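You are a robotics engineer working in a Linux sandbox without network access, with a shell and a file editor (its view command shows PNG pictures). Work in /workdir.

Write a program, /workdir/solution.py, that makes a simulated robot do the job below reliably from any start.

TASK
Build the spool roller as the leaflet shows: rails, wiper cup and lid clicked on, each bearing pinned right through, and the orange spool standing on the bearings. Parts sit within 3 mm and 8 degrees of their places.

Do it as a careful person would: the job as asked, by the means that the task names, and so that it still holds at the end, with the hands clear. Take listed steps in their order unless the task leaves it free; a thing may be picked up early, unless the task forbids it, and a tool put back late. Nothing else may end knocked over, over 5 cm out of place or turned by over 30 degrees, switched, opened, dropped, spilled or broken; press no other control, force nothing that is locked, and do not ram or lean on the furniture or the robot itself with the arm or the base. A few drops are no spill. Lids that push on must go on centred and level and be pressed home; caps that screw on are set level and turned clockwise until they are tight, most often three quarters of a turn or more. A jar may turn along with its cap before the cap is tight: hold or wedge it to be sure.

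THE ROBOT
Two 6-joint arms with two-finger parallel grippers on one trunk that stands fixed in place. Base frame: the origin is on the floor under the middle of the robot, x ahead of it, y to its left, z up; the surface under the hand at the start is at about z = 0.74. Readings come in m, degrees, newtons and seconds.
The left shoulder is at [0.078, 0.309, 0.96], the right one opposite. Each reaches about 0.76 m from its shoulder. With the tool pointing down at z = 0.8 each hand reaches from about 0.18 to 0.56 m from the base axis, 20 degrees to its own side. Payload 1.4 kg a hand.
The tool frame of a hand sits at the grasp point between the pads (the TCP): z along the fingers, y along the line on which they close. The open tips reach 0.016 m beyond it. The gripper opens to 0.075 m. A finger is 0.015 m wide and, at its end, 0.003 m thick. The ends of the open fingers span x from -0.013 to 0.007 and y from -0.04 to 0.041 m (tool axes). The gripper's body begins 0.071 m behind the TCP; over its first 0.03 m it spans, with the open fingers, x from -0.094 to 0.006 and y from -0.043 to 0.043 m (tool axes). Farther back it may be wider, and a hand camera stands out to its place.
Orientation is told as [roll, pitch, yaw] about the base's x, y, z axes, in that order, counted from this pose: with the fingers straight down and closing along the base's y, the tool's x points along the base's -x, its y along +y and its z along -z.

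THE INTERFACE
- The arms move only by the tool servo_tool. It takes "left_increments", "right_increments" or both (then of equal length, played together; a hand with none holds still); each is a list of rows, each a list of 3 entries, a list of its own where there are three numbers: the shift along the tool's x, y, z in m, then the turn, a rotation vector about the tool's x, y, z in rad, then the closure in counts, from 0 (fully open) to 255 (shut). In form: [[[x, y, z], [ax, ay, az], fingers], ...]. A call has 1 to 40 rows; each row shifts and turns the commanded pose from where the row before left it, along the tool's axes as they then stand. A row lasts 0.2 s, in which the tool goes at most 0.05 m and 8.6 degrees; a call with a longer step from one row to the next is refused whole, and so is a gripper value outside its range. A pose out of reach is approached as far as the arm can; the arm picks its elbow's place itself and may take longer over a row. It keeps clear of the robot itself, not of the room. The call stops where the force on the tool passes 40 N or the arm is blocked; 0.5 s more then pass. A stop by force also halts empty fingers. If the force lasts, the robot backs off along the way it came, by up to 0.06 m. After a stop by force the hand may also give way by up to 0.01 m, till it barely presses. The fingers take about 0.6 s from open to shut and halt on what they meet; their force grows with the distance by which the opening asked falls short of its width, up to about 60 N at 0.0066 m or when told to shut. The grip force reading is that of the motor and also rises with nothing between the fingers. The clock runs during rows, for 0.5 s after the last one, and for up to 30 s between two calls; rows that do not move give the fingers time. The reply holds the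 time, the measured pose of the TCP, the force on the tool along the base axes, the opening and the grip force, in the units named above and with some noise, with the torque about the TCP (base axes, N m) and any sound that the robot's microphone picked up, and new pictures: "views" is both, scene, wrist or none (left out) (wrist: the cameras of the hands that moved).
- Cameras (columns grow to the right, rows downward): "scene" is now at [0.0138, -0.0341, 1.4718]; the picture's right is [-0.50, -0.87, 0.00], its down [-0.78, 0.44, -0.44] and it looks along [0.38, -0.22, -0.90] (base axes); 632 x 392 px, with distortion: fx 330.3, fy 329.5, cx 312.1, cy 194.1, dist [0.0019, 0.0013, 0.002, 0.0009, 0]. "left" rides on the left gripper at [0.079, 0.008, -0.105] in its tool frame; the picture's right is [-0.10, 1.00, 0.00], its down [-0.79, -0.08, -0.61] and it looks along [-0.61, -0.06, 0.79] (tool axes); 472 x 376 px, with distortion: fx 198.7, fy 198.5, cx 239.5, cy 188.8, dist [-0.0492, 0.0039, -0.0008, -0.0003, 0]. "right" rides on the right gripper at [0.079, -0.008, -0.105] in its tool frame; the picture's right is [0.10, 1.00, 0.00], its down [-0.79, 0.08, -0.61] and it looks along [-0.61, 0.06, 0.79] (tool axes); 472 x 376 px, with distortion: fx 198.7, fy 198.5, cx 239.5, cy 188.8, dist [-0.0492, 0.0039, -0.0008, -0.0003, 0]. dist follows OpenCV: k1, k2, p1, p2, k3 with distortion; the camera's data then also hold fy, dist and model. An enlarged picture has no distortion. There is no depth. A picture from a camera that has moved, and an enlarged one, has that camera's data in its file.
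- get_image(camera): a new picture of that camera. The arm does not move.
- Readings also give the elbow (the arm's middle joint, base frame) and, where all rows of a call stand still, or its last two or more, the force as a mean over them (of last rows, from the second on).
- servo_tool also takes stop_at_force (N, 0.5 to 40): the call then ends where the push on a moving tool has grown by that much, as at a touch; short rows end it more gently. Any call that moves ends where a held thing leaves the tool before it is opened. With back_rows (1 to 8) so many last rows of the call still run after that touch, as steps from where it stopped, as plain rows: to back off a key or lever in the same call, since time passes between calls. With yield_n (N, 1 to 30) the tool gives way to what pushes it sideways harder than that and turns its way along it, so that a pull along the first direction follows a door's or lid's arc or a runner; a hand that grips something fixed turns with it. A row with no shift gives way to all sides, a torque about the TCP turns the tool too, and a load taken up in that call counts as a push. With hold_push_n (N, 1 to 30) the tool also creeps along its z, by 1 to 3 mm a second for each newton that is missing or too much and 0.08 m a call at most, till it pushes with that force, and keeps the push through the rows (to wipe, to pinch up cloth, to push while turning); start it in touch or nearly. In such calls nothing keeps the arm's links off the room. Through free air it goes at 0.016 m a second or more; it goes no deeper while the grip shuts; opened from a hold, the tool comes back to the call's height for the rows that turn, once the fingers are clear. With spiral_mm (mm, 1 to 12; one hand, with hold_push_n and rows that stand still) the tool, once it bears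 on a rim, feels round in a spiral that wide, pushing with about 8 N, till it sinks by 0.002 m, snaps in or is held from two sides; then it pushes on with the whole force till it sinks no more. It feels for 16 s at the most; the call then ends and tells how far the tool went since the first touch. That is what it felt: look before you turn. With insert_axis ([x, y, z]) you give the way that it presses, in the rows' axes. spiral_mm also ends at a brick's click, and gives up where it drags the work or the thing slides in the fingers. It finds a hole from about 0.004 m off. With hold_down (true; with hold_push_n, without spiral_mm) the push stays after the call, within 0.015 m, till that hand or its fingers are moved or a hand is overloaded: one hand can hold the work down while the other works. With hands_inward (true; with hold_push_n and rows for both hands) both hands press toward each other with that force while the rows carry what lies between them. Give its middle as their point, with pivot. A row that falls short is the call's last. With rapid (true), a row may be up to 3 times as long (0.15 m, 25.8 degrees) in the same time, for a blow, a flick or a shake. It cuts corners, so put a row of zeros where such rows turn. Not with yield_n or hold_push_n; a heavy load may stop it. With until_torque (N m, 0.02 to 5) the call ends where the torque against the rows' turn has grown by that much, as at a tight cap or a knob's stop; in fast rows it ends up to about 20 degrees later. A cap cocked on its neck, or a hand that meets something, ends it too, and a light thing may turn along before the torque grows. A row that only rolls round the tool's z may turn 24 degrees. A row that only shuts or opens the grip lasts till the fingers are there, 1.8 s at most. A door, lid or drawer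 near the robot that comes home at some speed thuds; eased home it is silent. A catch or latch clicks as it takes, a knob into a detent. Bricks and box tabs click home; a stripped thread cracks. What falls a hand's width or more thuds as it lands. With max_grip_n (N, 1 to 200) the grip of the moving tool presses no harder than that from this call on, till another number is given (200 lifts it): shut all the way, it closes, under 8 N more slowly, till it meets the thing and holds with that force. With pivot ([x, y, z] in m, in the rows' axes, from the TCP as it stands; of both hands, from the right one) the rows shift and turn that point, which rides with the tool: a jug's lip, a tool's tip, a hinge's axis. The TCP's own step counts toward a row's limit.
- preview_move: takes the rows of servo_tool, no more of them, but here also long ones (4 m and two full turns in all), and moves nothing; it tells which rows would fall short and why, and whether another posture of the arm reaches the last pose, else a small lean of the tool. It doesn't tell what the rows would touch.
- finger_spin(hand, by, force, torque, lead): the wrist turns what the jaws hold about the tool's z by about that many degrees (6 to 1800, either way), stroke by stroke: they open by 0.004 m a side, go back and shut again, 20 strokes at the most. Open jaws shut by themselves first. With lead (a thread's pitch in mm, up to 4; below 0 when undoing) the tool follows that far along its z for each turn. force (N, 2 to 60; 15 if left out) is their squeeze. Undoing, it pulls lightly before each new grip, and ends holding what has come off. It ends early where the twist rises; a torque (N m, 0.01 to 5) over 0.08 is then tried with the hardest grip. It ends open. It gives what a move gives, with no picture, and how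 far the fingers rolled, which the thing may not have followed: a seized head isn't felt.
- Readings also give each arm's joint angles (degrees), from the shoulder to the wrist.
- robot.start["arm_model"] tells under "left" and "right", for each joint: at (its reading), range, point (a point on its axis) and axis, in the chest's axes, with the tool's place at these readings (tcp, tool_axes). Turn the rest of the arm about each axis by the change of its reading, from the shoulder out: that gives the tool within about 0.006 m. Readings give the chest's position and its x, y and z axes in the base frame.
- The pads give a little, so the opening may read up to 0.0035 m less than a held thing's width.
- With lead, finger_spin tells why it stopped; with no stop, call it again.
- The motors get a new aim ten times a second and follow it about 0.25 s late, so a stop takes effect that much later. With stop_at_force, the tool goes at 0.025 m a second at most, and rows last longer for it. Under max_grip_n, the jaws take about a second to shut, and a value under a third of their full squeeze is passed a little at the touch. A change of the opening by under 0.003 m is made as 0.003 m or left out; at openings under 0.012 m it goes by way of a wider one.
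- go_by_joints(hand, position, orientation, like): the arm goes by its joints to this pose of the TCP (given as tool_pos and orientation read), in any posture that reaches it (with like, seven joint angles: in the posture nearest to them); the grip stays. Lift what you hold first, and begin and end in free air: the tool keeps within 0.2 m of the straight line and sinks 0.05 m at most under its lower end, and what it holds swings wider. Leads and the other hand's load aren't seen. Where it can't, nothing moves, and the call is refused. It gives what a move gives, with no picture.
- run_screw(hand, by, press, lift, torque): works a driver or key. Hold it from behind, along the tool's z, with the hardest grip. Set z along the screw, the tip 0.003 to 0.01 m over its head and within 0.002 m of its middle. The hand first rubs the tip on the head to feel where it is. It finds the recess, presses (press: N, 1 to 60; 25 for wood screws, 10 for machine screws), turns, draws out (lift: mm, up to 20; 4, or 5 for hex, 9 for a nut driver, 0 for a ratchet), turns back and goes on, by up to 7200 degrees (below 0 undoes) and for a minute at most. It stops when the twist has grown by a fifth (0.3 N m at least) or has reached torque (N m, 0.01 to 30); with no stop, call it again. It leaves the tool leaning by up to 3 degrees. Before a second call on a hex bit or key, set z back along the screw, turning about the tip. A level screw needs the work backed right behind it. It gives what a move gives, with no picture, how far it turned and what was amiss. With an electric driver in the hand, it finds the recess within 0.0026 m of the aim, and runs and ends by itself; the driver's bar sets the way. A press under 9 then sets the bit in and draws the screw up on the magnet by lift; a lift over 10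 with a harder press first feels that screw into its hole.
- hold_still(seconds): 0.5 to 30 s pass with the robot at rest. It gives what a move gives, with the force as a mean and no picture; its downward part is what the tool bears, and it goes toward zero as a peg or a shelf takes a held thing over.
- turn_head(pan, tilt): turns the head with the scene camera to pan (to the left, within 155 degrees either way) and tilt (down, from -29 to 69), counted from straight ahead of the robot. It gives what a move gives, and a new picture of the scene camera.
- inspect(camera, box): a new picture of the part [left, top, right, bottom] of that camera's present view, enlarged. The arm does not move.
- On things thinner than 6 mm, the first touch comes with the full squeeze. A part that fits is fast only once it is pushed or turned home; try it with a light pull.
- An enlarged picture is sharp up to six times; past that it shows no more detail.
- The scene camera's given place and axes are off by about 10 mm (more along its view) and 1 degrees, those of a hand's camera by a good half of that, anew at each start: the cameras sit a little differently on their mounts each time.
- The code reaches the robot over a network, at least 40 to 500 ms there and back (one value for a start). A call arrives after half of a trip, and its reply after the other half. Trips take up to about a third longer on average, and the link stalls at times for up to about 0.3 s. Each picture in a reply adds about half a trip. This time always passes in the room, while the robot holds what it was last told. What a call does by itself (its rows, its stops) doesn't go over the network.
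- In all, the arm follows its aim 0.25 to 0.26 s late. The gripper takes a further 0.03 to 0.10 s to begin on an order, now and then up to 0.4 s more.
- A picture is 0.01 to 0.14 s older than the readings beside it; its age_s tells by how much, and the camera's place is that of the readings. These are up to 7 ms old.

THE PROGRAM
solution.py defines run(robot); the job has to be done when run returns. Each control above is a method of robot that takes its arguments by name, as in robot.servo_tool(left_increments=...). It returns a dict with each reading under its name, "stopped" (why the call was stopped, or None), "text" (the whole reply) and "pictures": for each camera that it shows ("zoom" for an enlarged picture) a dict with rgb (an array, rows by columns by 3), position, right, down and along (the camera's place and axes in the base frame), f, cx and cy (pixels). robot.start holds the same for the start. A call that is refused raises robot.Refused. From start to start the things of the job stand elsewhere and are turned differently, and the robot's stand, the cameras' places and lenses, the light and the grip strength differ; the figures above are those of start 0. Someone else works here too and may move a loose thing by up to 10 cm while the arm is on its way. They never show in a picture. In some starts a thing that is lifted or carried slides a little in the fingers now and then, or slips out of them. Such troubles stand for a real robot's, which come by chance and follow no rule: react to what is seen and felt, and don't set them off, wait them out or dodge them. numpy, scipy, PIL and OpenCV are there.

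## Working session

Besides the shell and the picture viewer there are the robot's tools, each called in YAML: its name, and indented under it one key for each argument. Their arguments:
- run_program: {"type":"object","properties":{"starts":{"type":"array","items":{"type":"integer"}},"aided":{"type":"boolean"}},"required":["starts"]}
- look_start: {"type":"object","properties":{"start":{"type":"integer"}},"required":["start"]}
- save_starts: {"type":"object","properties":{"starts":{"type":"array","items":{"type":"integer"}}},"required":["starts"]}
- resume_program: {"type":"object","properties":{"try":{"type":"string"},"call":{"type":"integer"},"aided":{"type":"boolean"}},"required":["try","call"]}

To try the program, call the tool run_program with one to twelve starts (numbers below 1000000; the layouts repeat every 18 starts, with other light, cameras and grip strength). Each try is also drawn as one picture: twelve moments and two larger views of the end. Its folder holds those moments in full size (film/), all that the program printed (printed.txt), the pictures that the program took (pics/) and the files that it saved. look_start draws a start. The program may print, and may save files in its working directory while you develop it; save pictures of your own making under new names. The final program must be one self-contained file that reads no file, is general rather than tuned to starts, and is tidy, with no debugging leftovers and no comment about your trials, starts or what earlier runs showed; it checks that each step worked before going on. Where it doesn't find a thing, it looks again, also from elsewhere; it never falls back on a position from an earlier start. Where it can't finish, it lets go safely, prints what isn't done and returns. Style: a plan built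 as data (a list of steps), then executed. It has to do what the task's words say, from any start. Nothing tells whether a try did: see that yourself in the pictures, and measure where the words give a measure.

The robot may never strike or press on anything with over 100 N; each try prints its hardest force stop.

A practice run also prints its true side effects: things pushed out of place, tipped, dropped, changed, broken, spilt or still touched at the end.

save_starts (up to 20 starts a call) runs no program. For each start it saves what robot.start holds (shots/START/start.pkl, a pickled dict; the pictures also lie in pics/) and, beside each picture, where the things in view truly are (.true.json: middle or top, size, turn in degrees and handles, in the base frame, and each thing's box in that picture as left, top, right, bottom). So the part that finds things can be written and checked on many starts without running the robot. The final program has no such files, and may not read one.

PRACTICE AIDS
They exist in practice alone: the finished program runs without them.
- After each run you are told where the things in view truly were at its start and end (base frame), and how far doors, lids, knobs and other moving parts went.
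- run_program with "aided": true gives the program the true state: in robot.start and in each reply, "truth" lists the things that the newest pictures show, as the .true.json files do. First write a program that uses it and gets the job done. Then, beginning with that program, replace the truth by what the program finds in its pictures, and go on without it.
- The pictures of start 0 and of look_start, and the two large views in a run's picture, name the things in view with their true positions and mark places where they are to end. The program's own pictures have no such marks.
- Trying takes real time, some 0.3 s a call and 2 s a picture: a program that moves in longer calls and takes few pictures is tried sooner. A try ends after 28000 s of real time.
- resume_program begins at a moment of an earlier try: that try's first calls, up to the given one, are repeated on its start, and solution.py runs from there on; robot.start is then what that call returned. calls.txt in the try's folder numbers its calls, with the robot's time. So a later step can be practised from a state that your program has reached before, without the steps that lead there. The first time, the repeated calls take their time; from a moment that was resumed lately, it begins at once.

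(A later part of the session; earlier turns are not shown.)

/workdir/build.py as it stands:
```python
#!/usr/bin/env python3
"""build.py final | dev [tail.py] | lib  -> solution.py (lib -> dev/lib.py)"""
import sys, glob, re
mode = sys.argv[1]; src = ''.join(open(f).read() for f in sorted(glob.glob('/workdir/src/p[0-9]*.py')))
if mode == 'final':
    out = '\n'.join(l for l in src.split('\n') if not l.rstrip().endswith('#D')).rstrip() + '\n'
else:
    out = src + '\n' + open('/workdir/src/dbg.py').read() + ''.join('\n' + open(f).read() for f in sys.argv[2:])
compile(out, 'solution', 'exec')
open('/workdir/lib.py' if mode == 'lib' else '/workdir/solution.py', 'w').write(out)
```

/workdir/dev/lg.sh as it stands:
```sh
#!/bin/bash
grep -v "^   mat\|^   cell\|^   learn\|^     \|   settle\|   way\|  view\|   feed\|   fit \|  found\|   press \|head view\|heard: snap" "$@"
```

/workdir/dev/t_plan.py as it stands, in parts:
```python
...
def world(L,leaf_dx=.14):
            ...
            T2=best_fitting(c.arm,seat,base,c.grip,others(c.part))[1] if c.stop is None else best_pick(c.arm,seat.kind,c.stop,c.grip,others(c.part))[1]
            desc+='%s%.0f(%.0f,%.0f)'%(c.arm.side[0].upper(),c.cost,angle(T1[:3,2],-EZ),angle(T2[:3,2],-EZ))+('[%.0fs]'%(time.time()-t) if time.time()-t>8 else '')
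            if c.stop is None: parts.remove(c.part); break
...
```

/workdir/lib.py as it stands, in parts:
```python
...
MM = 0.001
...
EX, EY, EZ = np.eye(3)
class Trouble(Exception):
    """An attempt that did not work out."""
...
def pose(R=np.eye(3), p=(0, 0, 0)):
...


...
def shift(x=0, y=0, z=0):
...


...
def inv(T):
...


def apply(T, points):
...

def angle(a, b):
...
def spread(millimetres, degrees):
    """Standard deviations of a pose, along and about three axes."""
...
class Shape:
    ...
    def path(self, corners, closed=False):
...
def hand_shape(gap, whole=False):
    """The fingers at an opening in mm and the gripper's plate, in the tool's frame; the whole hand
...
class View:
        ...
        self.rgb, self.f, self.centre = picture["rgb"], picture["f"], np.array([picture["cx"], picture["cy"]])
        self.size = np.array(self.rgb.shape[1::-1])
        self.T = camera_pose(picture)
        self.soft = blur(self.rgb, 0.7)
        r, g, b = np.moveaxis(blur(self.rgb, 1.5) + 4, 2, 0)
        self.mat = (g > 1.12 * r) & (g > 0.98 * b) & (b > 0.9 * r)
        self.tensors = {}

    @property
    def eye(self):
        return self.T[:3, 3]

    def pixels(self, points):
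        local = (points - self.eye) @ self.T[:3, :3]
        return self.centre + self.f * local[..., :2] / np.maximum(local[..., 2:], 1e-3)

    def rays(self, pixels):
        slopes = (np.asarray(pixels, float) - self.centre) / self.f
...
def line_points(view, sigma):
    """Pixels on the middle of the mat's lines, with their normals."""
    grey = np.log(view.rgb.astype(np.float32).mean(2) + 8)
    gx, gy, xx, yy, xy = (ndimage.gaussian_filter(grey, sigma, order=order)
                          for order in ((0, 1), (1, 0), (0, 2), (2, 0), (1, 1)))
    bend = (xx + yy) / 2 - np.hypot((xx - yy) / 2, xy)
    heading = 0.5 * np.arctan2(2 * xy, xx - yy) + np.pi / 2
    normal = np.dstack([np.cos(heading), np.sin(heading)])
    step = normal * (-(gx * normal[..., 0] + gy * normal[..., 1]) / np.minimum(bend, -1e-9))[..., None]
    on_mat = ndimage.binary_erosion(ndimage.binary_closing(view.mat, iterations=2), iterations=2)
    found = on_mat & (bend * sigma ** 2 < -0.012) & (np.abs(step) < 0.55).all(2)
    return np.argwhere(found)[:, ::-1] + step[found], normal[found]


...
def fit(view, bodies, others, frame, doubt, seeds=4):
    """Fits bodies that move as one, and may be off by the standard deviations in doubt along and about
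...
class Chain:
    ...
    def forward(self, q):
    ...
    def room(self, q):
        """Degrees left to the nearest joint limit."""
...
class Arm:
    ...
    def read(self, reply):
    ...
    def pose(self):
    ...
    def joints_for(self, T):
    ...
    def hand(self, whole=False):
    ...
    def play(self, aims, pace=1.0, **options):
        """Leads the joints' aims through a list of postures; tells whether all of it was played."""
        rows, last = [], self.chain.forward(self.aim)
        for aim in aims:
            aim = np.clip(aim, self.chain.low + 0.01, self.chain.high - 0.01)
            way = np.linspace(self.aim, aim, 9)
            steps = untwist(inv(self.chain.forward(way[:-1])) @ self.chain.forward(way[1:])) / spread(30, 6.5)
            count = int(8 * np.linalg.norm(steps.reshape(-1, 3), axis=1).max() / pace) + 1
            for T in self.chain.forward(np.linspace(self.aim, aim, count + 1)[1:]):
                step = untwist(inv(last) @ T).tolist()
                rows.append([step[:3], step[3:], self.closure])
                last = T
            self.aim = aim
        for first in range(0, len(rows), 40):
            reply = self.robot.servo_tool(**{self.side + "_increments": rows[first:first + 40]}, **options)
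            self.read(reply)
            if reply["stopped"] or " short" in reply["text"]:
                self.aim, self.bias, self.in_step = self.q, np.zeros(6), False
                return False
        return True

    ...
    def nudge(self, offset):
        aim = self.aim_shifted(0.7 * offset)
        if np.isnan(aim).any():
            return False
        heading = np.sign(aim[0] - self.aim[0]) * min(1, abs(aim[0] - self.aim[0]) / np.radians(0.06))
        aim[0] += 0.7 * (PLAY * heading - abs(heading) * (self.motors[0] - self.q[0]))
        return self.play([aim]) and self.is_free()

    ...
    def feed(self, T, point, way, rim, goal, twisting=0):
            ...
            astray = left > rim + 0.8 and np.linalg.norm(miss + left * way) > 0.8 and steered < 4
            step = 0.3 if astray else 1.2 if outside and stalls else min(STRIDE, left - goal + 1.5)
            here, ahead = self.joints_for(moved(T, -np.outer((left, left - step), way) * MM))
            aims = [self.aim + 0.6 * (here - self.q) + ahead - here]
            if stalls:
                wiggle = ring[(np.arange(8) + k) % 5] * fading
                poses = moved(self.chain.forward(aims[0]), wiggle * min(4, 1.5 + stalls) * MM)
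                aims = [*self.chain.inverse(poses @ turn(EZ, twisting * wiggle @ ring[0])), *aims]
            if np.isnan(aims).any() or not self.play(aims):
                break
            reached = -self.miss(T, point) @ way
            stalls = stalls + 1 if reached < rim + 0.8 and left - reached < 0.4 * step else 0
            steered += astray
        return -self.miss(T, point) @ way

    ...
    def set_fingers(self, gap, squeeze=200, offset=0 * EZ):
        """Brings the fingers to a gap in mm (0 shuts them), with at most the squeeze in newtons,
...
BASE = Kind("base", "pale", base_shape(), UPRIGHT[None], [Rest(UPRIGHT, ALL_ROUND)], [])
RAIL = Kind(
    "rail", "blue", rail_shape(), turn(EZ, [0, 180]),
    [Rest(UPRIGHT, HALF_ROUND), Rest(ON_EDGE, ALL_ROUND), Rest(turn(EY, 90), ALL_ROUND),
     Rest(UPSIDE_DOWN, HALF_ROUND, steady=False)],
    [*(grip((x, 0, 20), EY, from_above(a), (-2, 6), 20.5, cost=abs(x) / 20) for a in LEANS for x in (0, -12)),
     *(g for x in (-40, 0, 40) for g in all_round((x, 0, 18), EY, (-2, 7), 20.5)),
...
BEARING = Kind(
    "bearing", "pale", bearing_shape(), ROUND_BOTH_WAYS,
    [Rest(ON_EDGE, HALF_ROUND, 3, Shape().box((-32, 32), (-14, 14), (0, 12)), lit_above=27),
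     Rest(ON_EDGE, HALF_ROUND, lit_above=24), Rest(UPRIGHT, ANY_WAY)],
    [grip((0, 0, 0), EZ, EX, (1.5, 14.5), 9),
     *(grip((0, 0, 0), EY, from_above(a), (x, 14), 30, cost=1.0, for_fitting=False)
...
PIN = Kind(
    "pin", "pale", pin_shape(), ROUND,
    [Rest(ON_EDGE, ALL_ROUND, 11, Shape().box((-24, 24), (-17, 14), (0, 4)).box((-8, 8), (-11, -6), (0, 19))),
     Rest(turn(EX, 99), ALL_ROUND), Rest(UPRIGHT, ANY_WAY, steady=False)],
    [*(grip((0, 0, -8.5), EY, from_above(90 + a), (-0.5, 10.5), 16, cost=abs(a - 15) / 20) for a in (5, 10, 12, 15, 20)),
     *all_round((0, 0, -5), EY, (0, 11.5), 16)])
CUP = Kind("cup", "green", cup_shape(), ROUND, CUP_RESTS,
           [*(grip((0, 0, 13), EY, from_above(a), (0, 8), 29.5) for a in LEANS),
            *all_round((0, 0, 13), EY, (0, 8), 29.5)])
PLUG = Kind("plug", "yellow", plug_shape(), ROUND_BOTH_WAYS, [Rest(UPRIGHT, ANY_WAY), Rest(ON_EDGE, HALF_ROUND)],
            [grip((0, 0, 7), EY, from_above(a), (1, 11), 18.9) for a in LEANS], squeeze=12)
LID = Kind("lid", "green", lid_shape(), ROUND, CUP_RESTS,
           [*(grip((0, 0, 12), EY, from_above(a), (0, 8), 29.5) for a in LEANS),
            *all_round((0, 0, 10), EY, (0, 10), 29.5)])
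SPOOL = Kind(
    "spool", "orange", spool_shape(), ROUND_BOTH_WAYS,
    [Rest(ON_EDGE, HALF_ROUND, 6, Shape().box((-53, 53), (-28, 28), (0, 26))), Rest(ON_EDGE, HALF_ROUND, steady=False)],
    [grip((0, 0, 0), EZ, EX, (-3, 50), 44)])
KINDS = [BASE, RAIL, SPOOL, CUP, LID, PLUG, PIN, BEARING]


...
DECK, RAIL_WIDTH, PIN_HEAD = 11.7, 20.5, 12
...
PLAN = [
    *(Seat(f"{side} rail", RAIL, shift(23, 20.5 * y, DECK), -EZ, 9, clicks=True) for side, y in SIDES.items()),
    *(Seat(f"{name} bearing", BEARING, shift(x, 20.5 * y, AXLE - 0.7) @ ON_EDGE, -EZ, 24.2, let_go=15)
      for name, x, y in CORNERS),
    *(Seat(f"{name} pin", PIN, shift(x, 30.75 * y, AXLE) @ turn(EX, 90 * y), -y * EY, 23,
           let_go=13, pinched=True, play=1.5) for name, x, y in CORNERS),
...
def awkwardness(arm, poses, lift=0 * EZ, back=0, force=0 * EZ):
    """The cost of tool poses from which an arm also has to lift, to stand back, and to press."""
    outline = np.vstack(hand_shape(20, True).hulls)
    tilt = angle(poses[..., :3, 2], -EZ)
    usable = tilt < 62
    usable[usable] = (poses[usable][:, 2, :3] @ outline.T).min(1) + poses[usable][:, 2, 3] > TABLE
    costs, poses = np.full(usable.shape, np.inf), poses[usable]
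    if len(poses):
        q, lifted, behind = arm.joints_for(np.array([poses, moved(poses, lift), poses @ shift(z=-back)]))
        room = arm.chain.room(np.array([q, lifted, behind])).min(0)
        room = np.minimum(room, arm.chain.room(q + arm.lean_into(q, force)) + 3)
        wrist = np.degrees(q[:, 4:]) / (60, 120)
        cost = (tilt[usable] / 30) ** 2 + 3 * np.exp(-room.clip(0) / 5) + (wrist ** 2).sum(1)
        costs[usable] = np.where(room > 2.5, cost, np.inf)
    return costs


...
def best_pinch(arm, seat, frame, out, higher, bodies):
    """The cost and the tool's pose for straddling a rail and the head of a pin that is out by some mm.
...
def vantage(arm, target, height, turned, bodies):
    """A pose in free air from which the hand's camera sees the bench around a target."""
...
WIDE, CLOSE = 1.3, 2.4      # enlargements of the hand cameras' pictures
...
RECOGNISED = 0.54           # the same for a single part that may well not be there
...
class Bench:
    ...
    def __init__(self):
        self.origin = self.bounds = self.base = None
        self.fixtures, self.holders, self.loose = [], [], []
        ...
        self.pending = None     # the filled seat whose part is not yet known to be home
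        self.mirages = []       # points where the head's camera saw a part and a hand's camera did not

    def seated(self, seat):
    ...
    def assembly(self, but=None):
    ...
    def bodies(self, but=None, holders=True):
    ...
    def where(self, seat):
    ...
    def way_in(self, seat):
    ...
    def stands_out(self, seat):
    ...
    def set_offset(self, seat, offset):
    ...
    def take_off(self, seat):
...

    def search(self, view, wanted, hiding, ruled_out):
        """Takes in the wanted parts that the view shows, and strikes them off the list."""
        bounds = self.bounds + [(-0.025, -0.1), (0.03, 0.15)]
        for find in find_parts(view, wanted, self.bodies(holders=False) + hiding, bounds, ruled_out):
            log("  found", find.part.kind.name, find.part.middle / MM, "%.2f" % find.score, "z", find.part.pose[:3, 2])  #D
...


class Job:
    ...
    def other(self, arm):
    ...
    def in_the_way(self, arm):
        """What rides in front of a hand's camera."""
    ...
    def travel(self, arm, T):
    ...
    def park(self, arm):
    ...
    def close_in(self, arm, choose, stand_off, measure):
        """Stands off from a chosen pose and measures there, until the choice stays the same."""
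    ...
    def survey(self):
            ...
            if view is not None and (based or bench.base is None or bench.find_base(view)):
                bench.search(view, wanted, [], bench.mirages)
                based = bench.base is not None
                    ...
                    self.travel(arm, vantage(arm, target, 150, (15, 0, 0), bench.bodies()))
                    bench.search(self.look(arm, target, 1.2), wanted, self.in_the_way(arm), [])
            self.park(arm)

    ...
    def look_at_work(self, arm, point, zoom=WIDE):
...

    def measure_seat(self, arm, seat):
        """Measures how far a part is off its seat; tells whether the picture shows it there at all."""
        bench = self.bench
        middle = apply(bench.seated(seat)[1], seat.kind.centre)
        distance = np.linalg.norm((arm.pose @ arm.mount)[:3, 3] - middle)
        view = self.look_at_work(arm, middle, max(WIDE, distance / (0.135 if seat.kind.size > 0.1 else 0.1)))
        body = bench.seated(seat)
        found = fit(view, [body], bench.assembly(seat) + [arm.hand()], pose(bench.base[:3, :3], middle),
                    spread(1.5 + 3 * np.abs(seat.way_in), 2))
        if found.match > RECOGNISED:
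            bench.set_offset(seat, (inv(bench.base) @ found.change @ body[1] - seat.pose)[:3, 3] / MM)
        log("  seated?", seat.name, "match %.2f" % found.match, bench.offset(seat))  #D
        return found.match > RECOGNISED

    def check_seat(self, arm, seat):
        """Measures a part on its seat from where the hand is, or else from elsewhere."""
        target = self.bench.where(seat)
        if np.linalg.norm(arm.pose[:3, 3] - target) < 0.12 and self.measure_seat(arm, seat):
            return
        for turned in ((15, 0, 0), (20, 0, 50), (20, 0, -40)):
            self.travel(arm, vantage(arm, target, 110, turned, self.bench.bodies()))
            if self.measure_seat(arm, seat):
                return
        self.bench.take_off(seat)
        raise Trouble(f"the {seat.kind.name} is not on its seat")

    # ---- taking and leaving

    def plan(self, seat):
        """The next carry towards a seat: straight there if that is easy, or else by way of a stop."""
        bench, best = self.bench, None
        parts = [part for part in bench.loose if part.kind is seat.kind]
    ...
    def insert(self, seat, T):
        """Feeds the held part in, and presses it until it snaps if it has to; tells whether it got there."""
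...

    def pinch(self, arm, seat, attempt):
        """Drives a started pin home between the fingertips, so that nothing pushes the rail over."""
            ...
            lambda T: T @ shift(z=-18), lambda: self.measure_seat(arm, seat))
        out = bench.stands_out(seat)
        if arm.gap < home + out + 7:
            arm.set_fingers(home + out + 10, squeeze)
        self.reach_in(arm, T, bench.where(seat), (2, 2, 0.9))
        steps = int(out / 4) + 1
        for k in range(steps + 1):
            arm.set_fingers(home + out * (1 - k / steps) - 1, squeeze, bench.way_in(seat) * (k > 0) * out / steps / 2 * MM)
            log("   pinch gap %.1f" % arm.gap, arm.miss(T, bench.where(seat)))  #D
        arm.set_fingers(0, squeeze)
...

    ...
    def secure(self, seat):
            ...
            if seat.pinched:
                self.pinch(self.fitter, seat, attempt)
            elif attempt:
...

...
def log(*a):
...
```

```bash
cd /workdir && tail -1 runs/030_start221/log.txt; grep -c "held up" runs/030_*/log.txt; python3 - <<'EOF'
p='src/p3_arm.py'; s=open(p).read()
s=s.replace('''        rows, last = [], self.chain.forward(self.aim)
''','''        if np.isnan(aims).any():
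            return False
        rows, last = [], self.chain.forward(self.aim)
''')
s=s.replace('''        if np.isnan(aim).any():
            return False
        heading =''','''        heading =''')
s=s.replace("if np.isnan(aims).any() or not self.play(aims):","if not self.play(aims):")
open(p,'w').write(s)

p='src/p4_parts.py'; s=open(p).read()
s=s.replace('''    @property
    def centre(self):''','''    def __post_init__(self):
        self.grips = [g for g in self.grips if hand_shape(round(g.width) + 16, True).distance(
            apply(g.hold, self.shape.skin)) > 6 * MM]

    @property
    def centre(self):''')
s=s.replace("-EZ, 24.2, let_go=15)","-EZ, 24.2, let_go=15, play=4)")
s=s.replace("KINDS = [BASE, RAIL, SPOOL, CUP, LID, PLUG, PIN, BEARING]\n","KINDS = [BASE, RAIL, SPOOL, CUP, LID, PLUG, PIN, BEARING]  #D\n")
open(p,'w').write(s)

p='src/p6_reach.py'; s=open(p).read()
s=s.replace('''        wrist = np.degrees(q[:, 4:]) / (60, 120)
        cost = (tilt[usable] / 30) ** 2 + 3 * np.exp(-room.clip(0) / 5) + (wrist ** 2).sum(1)
''','''        wrist, elbow = np.degrees(q[:, 4:]) / (60, 120), np.degrees(q[:, 2] - arm.chain.bend)
        cost = (tilt[usable] / 30) ** 2 + 3 * np.exp(-room.clip(0) / 5) + (wrist ** 2).sum(1) + np.exp((30 - elbow) / 8)
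''')
open(p,'w').write(s)

p='src/p7_job.py'; s=open(p).read()
a=s.index("    def measure_seat(self, arm, seat):"); b=s.index("    # ---- taking and leaving")
s=s[:a]+'''    def measure_seat(self, arm, seat):
        """The mm by which a picture shows a part off its seat, or None if it does not show it there."""
        bench = self.bench
        middle = apply(bench.seated(seat)[1], seat.kind.centre)
        distance = np.linalg.norm((arm.pose @ arm.mount)[:3, 3] - middle)
        view = self.look_at_work(arm, middle, max(WIDE, distance / (0.135 if seat.kind.size > 0.1 else 0.1)))
        body = bench.seated(seat)
        found = fit(view, [body], bench.assembly(seat) + [arm.hand()], pose(bench.base[:3, :3], middle),
                    spread((1.5, 4.5 if seat.pinched else 1.5, 1.5), 2))
        offset = (inv(bench.base) @ found.change @ body[1] - seat.pose)[:3, 3] / MM
        log("  seated?", seat.name, "match %.2f" % found.match, offset)  #D
        return offset - seat.way_in * max(0, offset @ seat.way_in) if found.match > RECOGNISED else None

    def check_seat(self, arm, seat):
        """Measures a part on its seat from where the hand is, and from elsewhere if it seems amiss."""
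        bench, offsets = self.bench, []
        near = np.linalg.norm(arm.pose[:3, 3] - bench.where(seat)) < 0.12
        for turned in [None] * int(near) + [(15, 0, 0), (20, 0, 50), (20, 0, -40)]:
            if turned:
                self.travel(arm, vantage(arm, bench.where(seat), 110, turned, bench.bodies()))
            offset = self.measure_seat(arm, seat)
            if offset is not None:
                offsets.append(offset)
                if seat.pinched or np.linalg.norm(offset) < seat.play:
                    break
        if not offsets:
            bench.take_off(seat)
            raise Trouble(f"the {seat.kind.name} is not on its seat")
        bench.set_offset(seat, min(offsets, key=np.linalg.norm))

'''+s[b:]
a=s.index("    def pinch(self, arm, seat, attempt):"); b=s.index("        out = bench.stands_out(seat)\n")
s=s[:a]+'''    def pinch(self, seat, attempt):
        """Drives a started pin home between the fingertips, so that nothing pushes the rail over."""
        bench, home, squeeze = self.bench, RAIL_WIDTH + PIN_HEAD, 12 if attempt < 2 else 18

        def choose(arm):
            return best_pinch(arm, seat, bench.base, bench.stands_out(seat), 1.2 * attempt, bench.bodies(seat))

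        def measure():
            offset = self.measure_seat(arm, seat)
            if offset is not None:
                bench.set_offset(seat, offset)

        arm = self.fitter = min(self.arms, key=lambda arm: choose(arm)[0] + (arm is not self.fitter))
        log("  pinch with", arm.side, [round(choose(a)[0], 1) for a in self.arms])  #D
        self.park(self.other(arm))
        arm.set_fingers(home + bench.stands_out(seat) + 10, squeeze)
        T = self.close_in(arm, lambda: choose(arm), lambda T: T @ shift(z=-18), measure)
'''+s[b:]
s=s.replace("self.pinch(self.fitter, seat, attempt)","self.pinch(seat, attempt)")
s=s.replace('''        steps = int(out / 4) + 1
        for k in range(steps + 1):
            arm.set_fingers(home + out * (1 - k / steps) - 1, squeeze, bench.way_in(seat) * (k > 0) * out / steps / 2 * MM)
''','''        lefts = np.linspace(out, 0, int(out / 4) + 2)
        for left, step in zip(lefts, np.diff(lefts, prepend=out)):
            arm.set_fingers(home + left - 1, squeeze, -bench.way_in(seat) * step / 2 * MM)
''')
s=s.replace('''    def search(self, view, wanted, hiding, ruled_out):
        """Takes in the wanted parts that the view shows, and strikes them off the list."""
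        bounds = self.bounds + [(-0.025, -0.1), (0.03, 0.15)]
''','''    def search(self, view, wanted, hiding, patience):
        """Takes in the wanted parts that the view shows, and strikes them off the list. It passes over
        the points where a part has been sought in vain more often than it has patience for."""
        bounds = self.bounds + [(-0.025, -0.1), (0.03, 0.15)]
        ruled_out = [p for p in self.mirages if sum(np.linalg.norm(p - q) < 14 * MM for q in self.mirages) > patience]
''')
s=s.replace("bench.search(view, wanted, [], bench.mirages)","bench.search(view, wanted, [], 0)").replace("wanted, self.in_the_way(arm), [])","wanted, self.in_the_way(arm), 1)")
s=s.replace("# points where the head's camera saw a part and a hand's camera did not","# points where a hand came for a part and did not find it")
open(p,'w').write(s)
EOF
python3 build.py lib; python3 -c "
import lib
print([(k.name,len(k.grips),sum(g.for_fitting for g in k.grips)) for k in lib.KINDS])"
cat > dev/t_pinch.py <<'EOF'
import sys; sys.path.insert(0,'/workdir/dev')
from t_plan import *
for L in (0,1,2,4,5,8,9,11,12):
    arms,parts,fixed,base,bounds=world(L); out=[]
    left=[p.body for p in parts if p.kind in (SPOOL,LID,PLUG,CUP)]+fixed
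    for seat in PLAN[6:10]:
        for a in arms:
            c,T=best_pinch(a,seat,base,13,0,left+[(s.kind.shape,base@s.pose) for s in PLAN[:10] if s is not seat]); out.append('%.1f'%c+('' if T is None else '/%.0f/e%.0f'%(angle(T[:3,2],-EZ),np.degrees(a.joints_for(T)[2]-a.chain.bend))))
        out.append('|')
    print(L,' '.join(out))
EOF
python3 dev/t_pinch.py; sed -i "s/desc+='%s%.0f(%.0f,%.0f)'%(c.arm.side\[0\].upper(),c.cost,angle(T1\[:3,2\],-EZ),angle(T2\[:3,2\],-EZ))/desc+='%s%.0f(%.0f,%.0f)'%(c.arm.side[0].upper(),c.cost,angle(T1[:3,2],-EZ),angle(T2[:3,2],-EZ))+''.join('e%.0f'%e for T in (T1,T2) if (e:=np.degrees(c.arm.joints_for(T)[2]-c.arm.chain.bend))<33)/" dev/t_plan.py; python3 dev/t_plan.py 0 1 2 4 10 12
```

```text
END 9 left; t 785.3 calls 493 cpu 126 strains [2.27 4.39 7.34 8.01]
runs/030_start216/log.txt:0
runs/030_start221/log.txt:0
runs/030_start226/log.txt:8
[('base', 0, 0), ('rail', 122, 20), ('spool', 1, 1), ('cup', 34, 10), ('lid', 34, 10), ('plug', 10, 10), ('pin', 29, 5), ('bearing', 5, 1)]
0 2.1/35/e35 1.0/26/e49 | 0.9/21/e41 0.3/12/e54 | inf 0.4/16/e51 | 5.3/45/e23 0.1/8/e67 |
1 1.3/31/e44 1.4/31/e44 | 0.5/16/e50 0.5/16/e49 | 7.6/45/e17 0.5/16/e42 | 2.2/35/e37 0.1/8/e60 |
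2 2.2/40/e41 2.2/40/e43 | 0.9/26/e48 1.0/26/e49 | inf 1.1/26/e40 | 3.2/45/e37 0.3/12/e48 |
4 1.2/31/e48 inf | 0.4/16/e55 2.6/40/e38 | 2.6/40/e35 1.9/35/e37 | 1.2/26/e41 0.7/21/e44 |
5 0.2/8/e52 0.8/21/e47 | 0.1/6/e73 0.4/8/e52 | 1.1/21/e39 0.2/8/e56 | 0.4/12/e52 0.1/6/e77 |
8 0.4/16/e50 1.4/31/e47 | 0.2/8/e65 0.6/16/e51 | 1.7/31/e38 0.4/12/e44 | 0.7/16/e43 0.1/6/e61 |
9 0.3/12/e51 2.4/35/e34 | 0.1/6/e67 1.2/21/e38 | 1.0/26/e48 0.6/21/e51 | 0.4/12/e53 0.2/8/e57 |
11 0.4/12/e47 0.4/12/e46 | 0.2/6/e61 0.2/6/e61 | 2.0/35/e43 0.1/8/e66 | 1.0/21/e45 0.1/6/e86 |
12 0.9/26/e48 2.2/35/e35 | 0.3/12/e54 1.0/21/e41 | 2.5/40/e38 0.7/21/e42 | 1.2/26/e42 0.2/8/e50 |
0 6s ra:R0(10,10) ra:R1(9,5) be:R1(5,20) be:R1(15,5) be:R2(30,15) be:R2(40,5) pi:L2(15,33) pi:L1(15,21) pi:L4(16,6)>R1(6,16) pi:L4(18,6)>R1(6,15) cu:R0(0,0) pl:R0(0,0) li:R0(0,0) sp:R1(10,15)
1 7s ra:R1(15,15) ra:R3(26,25) be:R2(15,25) be:L1(5,20) be:L3(15,45) be:L2(25,25) pi:L2(15,25) pi:L1(12,16) pi:L4(12,3)>R1(6,18) pi:L4(13,3)>R1(6,15) cu:R0(5,5) pl:R0(0,0) li:R0(0,0) sp:R1(10,20)
2 6s ra:R2(25,25) ra:R2(21,20) be:R3(25,35) be:L2(10,30) be:R4(45,30) be:L4(35,35) pi:L3(15,33) pi:L2(15,21) pi:L5(13,3)>R1(3,23) pi:L5(21,6)>R1(6,16) cu:R0(5,5) pl:L3(35,35)e33 li:R0(5,5) sp:R1(15,25)
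4 6s ra:R4(40,40) ra:R4(36,35) be:L2(0,30) be:L1(5,15) be:L2(15,35) be:L2(30,20) pi:L2(12,23) pi:L1(10,11) pi:L6(13,3)>R2(6,32) pi:L5(16,3)>R1(8,18) cu:L0(5,5) pl:L0(10,10) li:L0(10,10) sp:R3(15,40)
10 7s ra:R4(28,25) ra:R19(45,45)>R9(0,0)>R5(45,45) be:R3(25,35) be:L2(10,30) be:R4(45,30) be:L4(35,35) pi:L3(15,33) pi:L2(15,21) pi:L5(16,6)>R1(3,23) pi:L5(21,6)>R1(6,16) cu:R1(10,10) pl:R0(5,5) li:R0(5,5) sp:R1(15,25)
12 5s ra:R1(20,20) ra:R1(15,15) be:L1(0,30) be:L1(0,15) be:L2(10,35) be:L1(20,20) pi:L2(12,19) pi:L1(10,11) pi:L5(12,3)>R1(6,21) pi:L4(16,6)>R1(6,16) cu:R0(5,5) pl:L0(5,5) li:R0(5,5) sp:R1(10,25)
```

```bash
cd /workdir && python3 build.py final && python3 dev/lint.py | grep -v "unused local" ; python3 build.py dev && python3 -c "import solution"
```

```text
unused globals []
unknown attrs {'append': 464}
unused attrs []
long lines [999, 1695]
```

run_program:
  starts: [234,238,239,243,244]

```text
start 234: the program ran to its end; ended at 921 s after 590 calls; force stops 0; side effects: none; picture: runs/031_start234/film.png
truly, at the start (base frame, m): ball bearing middle [0.385, 0.04, 0.758], turned 0.0 degrees; white axle pin middle [0.403, 0.11, 0.759], turned 0.0 degrees; ball bearing middle [0.449, 0.04, 0.758], turned 0.0 degrees; white axle pin middle [0.451, 0.11, 0.759], turned 180.0 degrees; ball bearing middle [0.513, 0.04, 0.758], turned 0.0 degrees; white axle pin middle [0.499, 0.11, 0.759], turned 180.0 degrees; ball bearing middle [0.577, 0.04, 0.758], turned 0.0 degrees; white axle pin middle [0.547, 0.11, 0.759], turned 0.0 degrees; yellow felt plug middle [0.287, 0.056, 0.753], turned 147.0 degrees; orange filament spool middle [0.495, -0.35, 0.816], turned -85.0 degrees; blue rail middle [0.417, -0.205, 0.758], turned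 -95.0 degrees; blue rail middle [0.486, -0.28, 0.758], turned -68.0 degrees; green wiper cup middle [0.329, -0.106, 0.754], turned -105.0 degrees; green wiper lid middle [0.303, -0.193, 0.752], turned -178.0 degrees; roller base middle [0.482, -0.11, 0.75], turned -90.0 degrees; blue whistle middle [0.407, 0.363, 0.748], turned -10.0 degrees
truly, at the end (base frame, m): ball bearing middle [0.547, -0.09, 0.778], turned -3.0 degrees; white axle pin middle [0.547, -0.085, 0.779], turned 179.0 degrees; ball bearing middle [0.463, -0.088, 0.778], turned -180.0 degrees; white axle pin middle [0.462, -0.134, 0.779], turned -1.0 degrees; ball bearing middle [0.547, -0.131, 0.778], turned -3.0 degrees; white axle pin middle [0.463, -0.083, 0.779], turned 178.0 degrees; ball bearing middle [0.462, -0.129, 0.778], turned 179.0 degrees; white axle pin middle [0.546, -0.135, 0.779], turned 179.0 degrees; yellow felt plug middle [0.411, -0.108, 0.777], turned 120.0 degrees; orange filament spool middle [0.505, -0.108, 0.852], turned 0.0 degrees; blue rail middle [0.505, -0.089, 0.77], turned -91.0 degrees; blue rail middle [0.504, -0.13, 0.77], turned -91.0 degrees; green wiper cup middle [0.411, -0.107, 0.766], turned -2.0 degrees; green wiper lid middle [0.411, -0.107, 0.786], turned -173.0 degrees; blue whistle middle [0.407, 0.363, 0.748], turned -10.0 degrees; white toy box right lid wing middle [0.388, 0.557, 0.741], turned to 0.0 degrees (shut 90.0, open 0.0)
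truly, parts that move: white toy box right lid wing turns from 90 (shut) to 0 (open) degrees: 0 at the start, 0 to 0 on the way, 0 at the end
near left pin: the pin is not on its seat
The spool roller is built.

start 238: the program ran to its end; ended at 878 s after 560 calls; force stops 0; side effects: none; picture: runs/031_start238/film.png
truly, at the start (base frame, m): ball bearing middle [0.435, 0.19, 0.758], turned 0.0 degrees; white axle pin middle [0.453, 0.26, 0.759], turned 0.0 degrees; ball bearing middle [0.499, 0.19, 0.758], turned 0.0 degrees; white axle pin middle [0.501, 0.26, 0.759], turned 180.0 degrees; ball bearing middle [0.563, 0.19, 0.758], turned 0.0 degrees; white axle pin middle [0.549, 0.26, 0.759], turned 180.0 degrees; ball bearing middle [0.627, 0.19, 0.758], turned 0.0 degrees; white axle pin middle [0.597, 0.26, 0.759], turned 0.0 degrees; yellow felt plug middle [0.378, 0.146, 0.753], turned -63.0 degrees; orange filament spool middle [0.545, -0.2, 0.816], turned -85.0 degrees; blue rail middle [0.55, -0.042, 0.758], turned -73.0 degrees; blue rail middle [0.497, -0.131, 0.758], turned -76.0 degrees; green wiper cup middle [0.392, 0.244, 0.754], turned -120.0 degrees; green wiper lid middle [0.384, -0.008, 0.752], turned -90.0 degrees; roller base middle [0.532, 0.04, 0.75], turned -90.0 degrees; blue whistle middle [0.457, 0.513, 0.748], turned -10.0 degrees
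truly, at the end (base frame, m): ball bearing middle [0.598, 0.06, 0.778], turned 0.0 degrees; white axle pin middle [0.598, 0.065, 0.779], turned 180.0 degrees; ball bearing middle [0.513, 0.06, 0.778], turned 0.0 degrees; white axle pin middle [0.513, 0.065, 0.779], turned 180.0 degrees; ball bearing middle [0.598, 0.019, 0.778], turned 0.0 degrees; white axle pin middle [0.598, 0.015, 0.779], turned -179.0 degrees; ball bearing middle [0.513, 0.018, 0.778], turned -179.0 degrees; white axle pin middle [0.513, 0.013, 0.779], turned 1.0 degrees; yellow felt plug middle [0.461, 0.039, 0.777], turned -69.0 degrees; orange filament spool middle [0.555, 0.041, 0.852], turned 0.0 degrees; blue rail middle [0.555, 0.06, 0.77], turned -90.0 degrees; blue rail middle [0.555, 0.019, 0.77], turned -89.0 degrees; green wiper cup middle [0.461, 0.039, 0.766], turned -180.0 degrees; green wiper lid middle [0.461, 0.039, 0.786], turned -80.0 degrees; blue whistle middle [0.457, 0.513, 0.748], turned -10.0 degrees; yellow boat middle [0.567, 0.52, 0.75], turned 8.0 degrees
The spool roller is built.

start 239: the program ran to its end; ended at 1120 s after 567 calls; force stops 0; side effects: none; picture: runs/031_start239/film.png
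truly, at the start (base frame, m): ball bearing middle [0.285, 0.14, 0.758], turned 0.0 degrees; white axle pin middle [0.303, 0.211, 0.759], turned 0.0 degrees; ball bearing middle [0.349, 0.14, 0.758], turned 0.0 degrees; white axle pin middle [0.351, 0.211, 0.759], turned 180.0 degrees; ball bearing middle [0.413, 0.14, 0.758], turned 0.0 degrees; white axle pin middle [0.399, 0.211, 0.759], turned 180.0 degrees; ball bearing middle [0.477, 0.14, 0.758], turned 0.0 degrees; white axle pin middle [0.447, 0.211, 0.759], turned 0.0 degrees; yellow felt plug middle [0.442, 0.271, 0.753], turned -69.0 degrees; orange filament spool middle [0.395, -0.25, 0.816], turned -85.0 degrees; blue rail middle [0.375, -0.108, 0.758], turned -97.0 degrees; blue rail middle [0.287, -0.174, 0.758], turned -107.0 degrees; green wiper cup middle [0.232, 0.207, 0.754], turned 17.0 degrees; green wiper lid middle [0.195, -0.059, 0.752], turned -1.0 degrees; roller base middle [0.382, -0.01, 0.75], turned -90.0 degrees; blue whistle middle [0.307, 0.463, 0.748], turned -10.0 degrees
truly, at the end (base frame, m): ball bearing middle [0.448, -0.03, 0.778], turned 0.0 degrees; white axle pin middle [0.447, 0.015, 0.779], turned 180.0 degrees; ball bearing middle [0.447, 0.01, 0.778], turned 0.0 degrees; white axle pin middle [0.363, 0.015, 0.779], turned 180.0 degrees; ball bearing middle [0.363, 0.01, 0.778], turned -2.0 degrees; white axle pin middle [0.447, -0.035, 0.779], turned 0.0 degrees; ball bearing middle [0.363, -0.03, 0.778], turned 180.0 degrees; white axle pin middle [0.363, -0.035, 0.779], turned 180.0 degrees; yellow felt plug middle [0.311, -0.009, 0.777], turned -109.0 degrees; orange filament spool middle [0.405, -0.01, 0.852], turned 0.0 degrees; blue rail middle [0.405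, 0.011, 0.77], turned -90.0 degrees; blue rail middle [0.405, -0.03, 0.77], turned -90.0 degrees; green wiper cup middle [0.311, -0.01, 0.766], turned 1.0 degrees; green wiper lid middle [0.311, -0.01, 0.786], turned 11.0 degrees; blue whistle middle [0.307, 0.463, 0.748], turned -10.0 degrees; yellow boat middle [0.416, 0.47, 0.75], turned 8.0 degrees
The spool roller is built.

start 243: the program ran to its end; ended at 1098 s after 591 calls; force stops 0; side effects: none; picture: runs/031_start243/film.png
truly, at the start (base frame, m): ball bearing middle [0.335, 0.19, 0.758], turned 0.0 degrees; white axle pin middle [0.353, 0.26, 0.759], turned 0.0 degrees; ball bearing middle [0.399, 0.19, 0.758], turned 0.0 degrees; white axle pin middle [0.401, 0.26, 0.759], turned 180.0 degrees; ball bearing middle [0.463, 0.19, 0.758], turned 0.0 degrees; white axle pin middle [0.449, 0.26, 0.759], turned 180.0 degrees; ball bearing middle [0.527, 0.19, 0.758], turned 0.0 degrees; white axle pin middle [0.497, 0.26, 0.759], turned 0.0 degrees; yellow felt plug middle [0.451, 0.116, 0.753], turned 53.0 degrees; orange filament spool middle [0.445, -0.2, 0.816], turned -85.0 degrees; blue rail middle [0.424, -0.062, 0.758], turned -87.0 degrees; blue rail middle [0.424, -0.12, 0.758], turned -104.0 degrees; green wiper cup middle [0.269, 0.132, 0.754], turned 158.0 degrees; green wiper lid middle [0.256, -0.128, 0.752], turned 15.0 degrees; roller base middle [0.432, 0.04, 0.75], turned -90.0 degrees; blue whistle middle [0.357, 0.513, 0.748], turned -10.0 degrees
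truly, at the end (base frame, m): ball bearing middle [0.412, 0.061, 0.778], turned 1.0 degrees; white axle pin middle [0.497, 0.066, 0.779], turned -180.0 degrees; ball bearing middle [0.497, 0.061, 0.778], turned 4.0 degrees; white axle pin middle [0.412, 0.066, 0.779], turned 0.0 degrees; ball bearing middle [0.497, 0.021, 0.778], turned 1.0 degrees; white axle pin middle [0.497, 0.016, 0.779], turned -180.0 degrees; ball bearing middle [0.412, 0.019, 0.778], turned 0.0 degrees; white axle pin middle [0.442, -0.014, 0.747], turned -108.0 degrees; yellow felt plug middle [0.361, 0.041, 0.777], turned 34.0 degrees; orange filament spool middle [0.455, 0.04, 0.852], turned 1.0 degrees; blue rail middle [0.455, 0.061, 0.77], turned -90.0 degrees; blue rail middle [0.455, 0.02, 0.77], turned -89.0 degrees; green wiper cup middle [0.361, 0.04, 0.766], turned 180.0 degrees; green wiper lid middle [0.361, 0.04, 0.786], turned 10.0 degrees; blue whistle middle [0.357, 0.513, 0.748], turned -10.0 degrees; yellow boat middle [0.467, 0.52, 0.75], turned 8.0 degrees
left rail: the rail is not where it was
The spool roller is built.

start 244: the program ran to its end; ended at 944 s after 504 calls; force stops 0; side effects: sr pin3 is still touched; picture: runs/031_start244/film.png
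truly, at the start (base frame, m): ball bearing middle [0.435, 0.09, 0.758], turned 0.0 degrees; white axle pin middle [0.453, 0.16, 0.759], turned 0.0 degrees; ball bearing middle [0.499, 0.09, 0.758], turned 0.0 degrees; white axle pin middle [0.501, 0.16, 0.759], turned 180.0 degrees; ball bearing middle [0.563, 0.09, 0.758], turned 0.0 degrees; white axle pin middle [0.549, 0.16, 0.759], turned 180.0 degrees; ball bearing middle [0.627, 0.09, 0.758], turned 0.0 degrees; white axle pin middle [0.597, 0.16, 0.759], turned 0.0 degrees; yellow felt plug middle [0.396, -0.22, 0.753], turned 106.0 degrees; orange filament spool middle [0.545, -0.3, 0.816], turned -85.0 degrees; blue rail middle [0.46, -0.149, 0.75], turned 72.0 degrees; blue rail middle [0.533, -0.236, 0.758], turned -95.0 degrees; green wiper cup middle [0.436, 0.035, 0.754], turned -105.0 degrees; green wiper lid middle [0.333, -0.091, 0.752], turned 36.0 degrees; roller base middle [0.532, -0.06, 0.75], turned -90.0 degrees; blue whistle middle [0.457, 0.413, 0.748], turned -10.0 degrees
truly, at the end (base frame, m): ball bearing middle [0.595, -0.041, 0.778], turned 179.0 degrees; white axle pin middle [0.596, -0.036, 0.779], turned 179.0 degrees; ball bearing middle [0.512, -0.039, 0.778], turned -1.0 degrees; white axle pin middle [0.512, -0.034, 0.779], turned 180.0 degrees; ball bearing middle [0.595, -0.082, 0.778], turned 180.0 degrees; white axle pin middle [0.595, -0.086, 0.779], turned 180.0 degrees; ball bearing middle [0.512, -0.081, 0.778], turned 180.0 degrees; white axle pin middle [0.281, 0.448, 0.946], turned 49.0 degrees; yellow felt plug middle [0.396, -0.22, 0.753], turned 106.0 degrees; orange filament spool middle [0.545, -0.3, 0.816], turned -85.0 degrees; blue rail middle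 [0.553, -0.081, 0.77], turned 90.0 degrees; blue rail middle [0.554, -0.04, 0.77], turned -91.0 degrees; green wiper cup middle [0.436, 0.035, 0.754], turned -105.0 degrees; green wiper lid middle [0.333, -0.091, 0.752], turned 36.0 degrees; blue whistle middle [0.457, 0.413, 0.748], turned -10.0 degrees; white toy box right lid wing middle [0.438, 0.607, 0.741], turned to 0.0 degrees (shut 90.0, open 0.0)
truly, parts that move: white toy box right lid wing turns from 90 (shut) to 0 (open) degrees: 0 at the start, 0 to 0 on the way, 0 at the end
far left bearing: the hand has no room
far left bearing: the hand has no room
near right pin: the hand has no room
near right pin: the hand has no room
near right pin: the hand has no room
near right pin: the hand has no room
near right pin: the hand has no room
near right pin: the hand has no room
near right pin: the hand has no room
near right pin: the hand has no room
while clearing up: the hand has no room
Not done: near right pin, wiper cup, felt plug, wiper lid, spool
```

```bash
cd /workdir; for s in 234 238 239 243 244; do echo "### $s"; dev/lg.sh runs/031_start$s/log.txt | grep "pin\|wiper\|plug\|spool\|key\|END\|!!\|held up" | grep -v "pinch gap\|pick look\|^==\|pinch with" | sed 's/^ *//; s/seated? //; s/clicks /c/; s/match //' | cut -c1-110 | tr '\n' '|' | sed 's/|insert/\ninsert/g'; echo; done
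```

```text
### 234
insert far left pin True left 13.8 c0|far left pin 0.52 [-0.45 15.48 -0.66]|pinched far left pin gap 32.3 c0|far left pin 0.84 [-0.12  0.13 -0.11]
insert near left pin True left 14.1 c0|near left pin 0.39 [ 0.16 13.79  0.23]|pinched near left pin gap 19.4 c0|near left pin 0.50 [-0.02 -4.45 -0.09]|near left pin 0.26 [  0.63 -10.61   2.11]|near left pin 0.29 [-0.05  1.39 -0.17]|near left pin 0.06 [-0.06 -0.79  0.07]|TROUBLE near left pin the pin is not on its seat
insert near left pin True left 12.3 c0|near left pin 0.90 [ 0.09 12.14  0.02]|pinched near left pin gap 32.3 c0|near left pin 0.89 [-0.15  0.38 -0.04]|set down pin [-0.72 -0.54  1.36]
insert far right pin True left 10.8 c0|far right pin 0.87 [ -0.07 -11.     0.14]|pinched far right pin gap 32.0 c0|far right pin 0.96 [-0.01  0.02 -0.04]|set down pin [-0.92 -0.45  0.37]
insert near right pin True left 13.2 c0|near right pin 0.88 [  0.03 -13.44  -0.09]|pinched near right pin gap 33.0 c0|near right pin 0.89 [-0.2  -0.61  0.  ]|key 40.6 support 0.76
insert wiper cup True left 2.4 c1|wiper cup 0.77 [ 0.1  -0.12  0.77]
insert felt plug True left 3.3 c0|felt plug 0.68 [ 0.4  -0.41  0.11]
insert wiper lid True left 2.6 c1|wiper lid 0.83 [-0.59 -0.05  0.52]
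insert spool True left 0.3 c0|spool 0.87 [ 0.17  0.79 -1.34]|END 0 left; t 920.5 calls 590 cpu 77 strains [ 2.88  5.87 10.28 11.34]|
### 238
insert far left pin True left 14.6 c0|far left pin 0.76 [-0.08 14.62 -0.18]|pinched far left pin gap 32.7 c0|far left pin 0.75 [-0.06  0.15  0.07]
insert near left pin True left 12.1 c0|near left pin 0.86 [-0.41 11.18 -0.02]|pinched near left pin gap 32.1 c0|near left pin 0.86 [-0.19  0.25 -0.26]|set down pin [-0.87 -0.13  1.24]
insert far right pin True left 13.4 c0|far right pin 0.78 [  0.17 -13.61  -0.3 ]|!! 517.8 None ['heard: pop']|pinched far right pin gap 32.4 c-1|far right pin 0.74 [-0.13  0.04 -0.2 ]|set down pin [ 0.52 -0.17  0.31]
insert near right pin True left 13.2 c0|near right pin 0.89 [ -0.14 -13.63  -0.08]|pinched near right pin gap 32.1 c0|near right pin 0.77 [ 0.14 -0.69 -0.11]|key 69.7 support 0.80
insert wiper cup True left 2.2 c1|wiper cup 0.67 [-0.19  0.09  0.51]
insert felt plug True left 3.6 c0|felt plug 0.75 [0.09 0.05 0.12]
insert wiper lid True left 2.8 c1|wiper lid 0.80 [-0.38  0.27  0.34]|held up [ 4.57  2.03 12.43]|held up [ 7.41  1.55 18.71]
insert spool True left 0.6 c0|spool 0.87 [ 0.48 -3.78 -1.43]|spool 0.77 [ 0.92 -3.97 -1.41]|spool 0.88 [ 0.93 -3.26 -1.11]|spool 0.76 [ 0.68 -3.88 -1.1 ]|held up [ 7.05 -5.23 12.8 ]|held up [ 6.91 -3.22 16.56]|held up [ 6.83 -3.67 16.56]|held up [ 6.82 -3.46 11.91]
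insert spool True left 0.9 c0|spool 0.77 [ 0.56  1.52 -1.71]|END 0 left; t 877.7 calls 560 cpu 78 strains [ 2.56  5.35 16.71 20.18]|
### 239
insert far left pin True left 14.1 c0|far left pin 0.80 [-0.38 15.03 -0.45]|pinched far left pin gap 32.0 c0|far left pin 0.82 [-0.19  0.12 -0.12]
insert near left pin True left 14.2 c0|near left pin 0.86 [-0.2  14.15 -0.09]|pinched near left pin gap 32.0 c0|near left pin 0.84 [-0.13  0.26 -0.11]|set down pin [-1.62  0.6   0.95]
insert far right pin True left 10.4 c0|far right pin 0.83 [ 0.27 -9.99  0.05]|pinched far right pin gap 32.0 c0|far right pin 0.87 [-0.   -0.05  0.06]|set down pin [-0.65  1.63 -0.17]
insert near right pin True left 14.3 c0|near right pin 0.87 [  0.31 -13.49  -0.18]|pinched near right pin gap 32.4 c0|near right pin 0.89 [ 0.03 -0.3  -0.01]|key 2.3 support 0.83
insert wiper cup True left 2.7 c1|wiper cup 0.76 [-0.01  0.34  1.48]
insert felt plug True left 4.0 c0|felt plug 0.70 [ 0.68 -0.09  0.53]|held up [  3.4   -1.66 -13.88]
insert wiper lid True left 2.9 c1|wiper lid 0.85 [-0.83 -0.63  0.83]
insert spool True left -0.2 c0|spool 0.85 [ 0.1  -0.05 -1.2 ]|END 0 left; t 1119.7 calls 567 cpu 97 strains [ 2.96  5.12  6.8  14.39]|
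### 243
held up [  3.74   3.8  -15.47]|held up [  4.42  -2.05 -16.63]
insert far left pin True left 14.5 c0|far left pin 0.93 [-0.31 14.37 -0.29]|pinched far left pin gap 32.0 c0|far left pin 0.86 [-0.25  0.37 -0.27]
insert near left pin True left 13.4 c0|near left pin 0.91 [ 0.2  11.22 -0.09]|pinched near left pin gap 32.0 c0|near left pin 0.91 [-0.17  0.14 -0.02]|set down pin [-1.84  0.67 -0.86]
insert far right pin True left 14.6 c0|far right pin 0.47 [ -0.38 -16.81  -0.34]|!! 642.9 None ['heard: pop']|pinched far right pin gap 34.3 c-1|far right pin 0.79 [ 0.57 -1.83  0.83]|far right pin 0.88 [ 0.5  -1.92  1.2 ]|pinched far right pin gap 32.0 c-1|far right pin 0.88 [ 0.52 -0.52  0.68]|set down pin [-1.    0.96 -0.33]
insert near right pin True left 12.4 c0|near right pin 0.38 [  0.02 -16.49   0.01]|pinched near right pin gap 20.0 c0|near right pin 0.54 [0.29 5.18 0.12]|near right pin 0.22 [-0.61  9.76  0.46]|near right pin 0.27 [-0.17 -0.2  -0.16]|near right pin 0.56 [-0.73 12.62  1.26]|key 18.3 support 0.79
insert wiper cup True left 2.8 c1|wiper cup 0.78 [-0.37  0.25  1.28]
insert felt plug True left 2.8 c0|felt plug 0.67 [-0.07  0.64 -0.28]
insert wiper lid True left 0.5 c1|wiper lid 0.86 [-0.63 -0.99  0.84]|held up [ 3.86  3.61 14.54]
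insert spool True left 0.5 c0|spool 0.82 [ 0.19 -0.89 -1.68]|END 0 left; t 1097.6 calls 591 cpu 91 strains [ 2.75  5.58 13.5  17.32]|
### 244
!! 290.6 stopped in row 2 (right hand): the arm was blocked; the commanded pose is now the measured one ['stop
insert far left pin True left 12.5 c0|far left pin 0.82 [ 0.51 12.09 -0.13]|!! 630.7 None ['heard: pop']|pinched far left pin gap 32.9 c-1|far left pin 0.72 [-0.1   0.04 -0.09]
insert near left pin True left 14.3 c0|near left pin 0.83 [-0.26 14.74  0.07]|pinched near left pin gap 32.9 c0|near left pin 0.69 [-0.12  1.09 -0.12]|set down pin [-0.09  0.49  2.13]
insert far right pin True left 13.3 c0|far right pin 0.86 [ -0.2  -14.38  -0.04]|pinched far right pin gap 32.2 c0|far right pin 0.69 [ 0.09  0.06 -0.  ]|TROUBLE near right pin the hand has no room|TROUBLE near right pin the hand has no room|TROUBLE near right pin the hand has no room|TROUBLE near right pin the hand has no room|TROUBLE near right pin the hand has no room|TROUBLE near right pin the hand has no room|TROUBLE near right pin the hand has no room|TROUBLE near right pin the hand has no room|END 5 left; t 884.6 calls 504 cpu 107 strains [2.5  5.24 8.73 9.99]|
```

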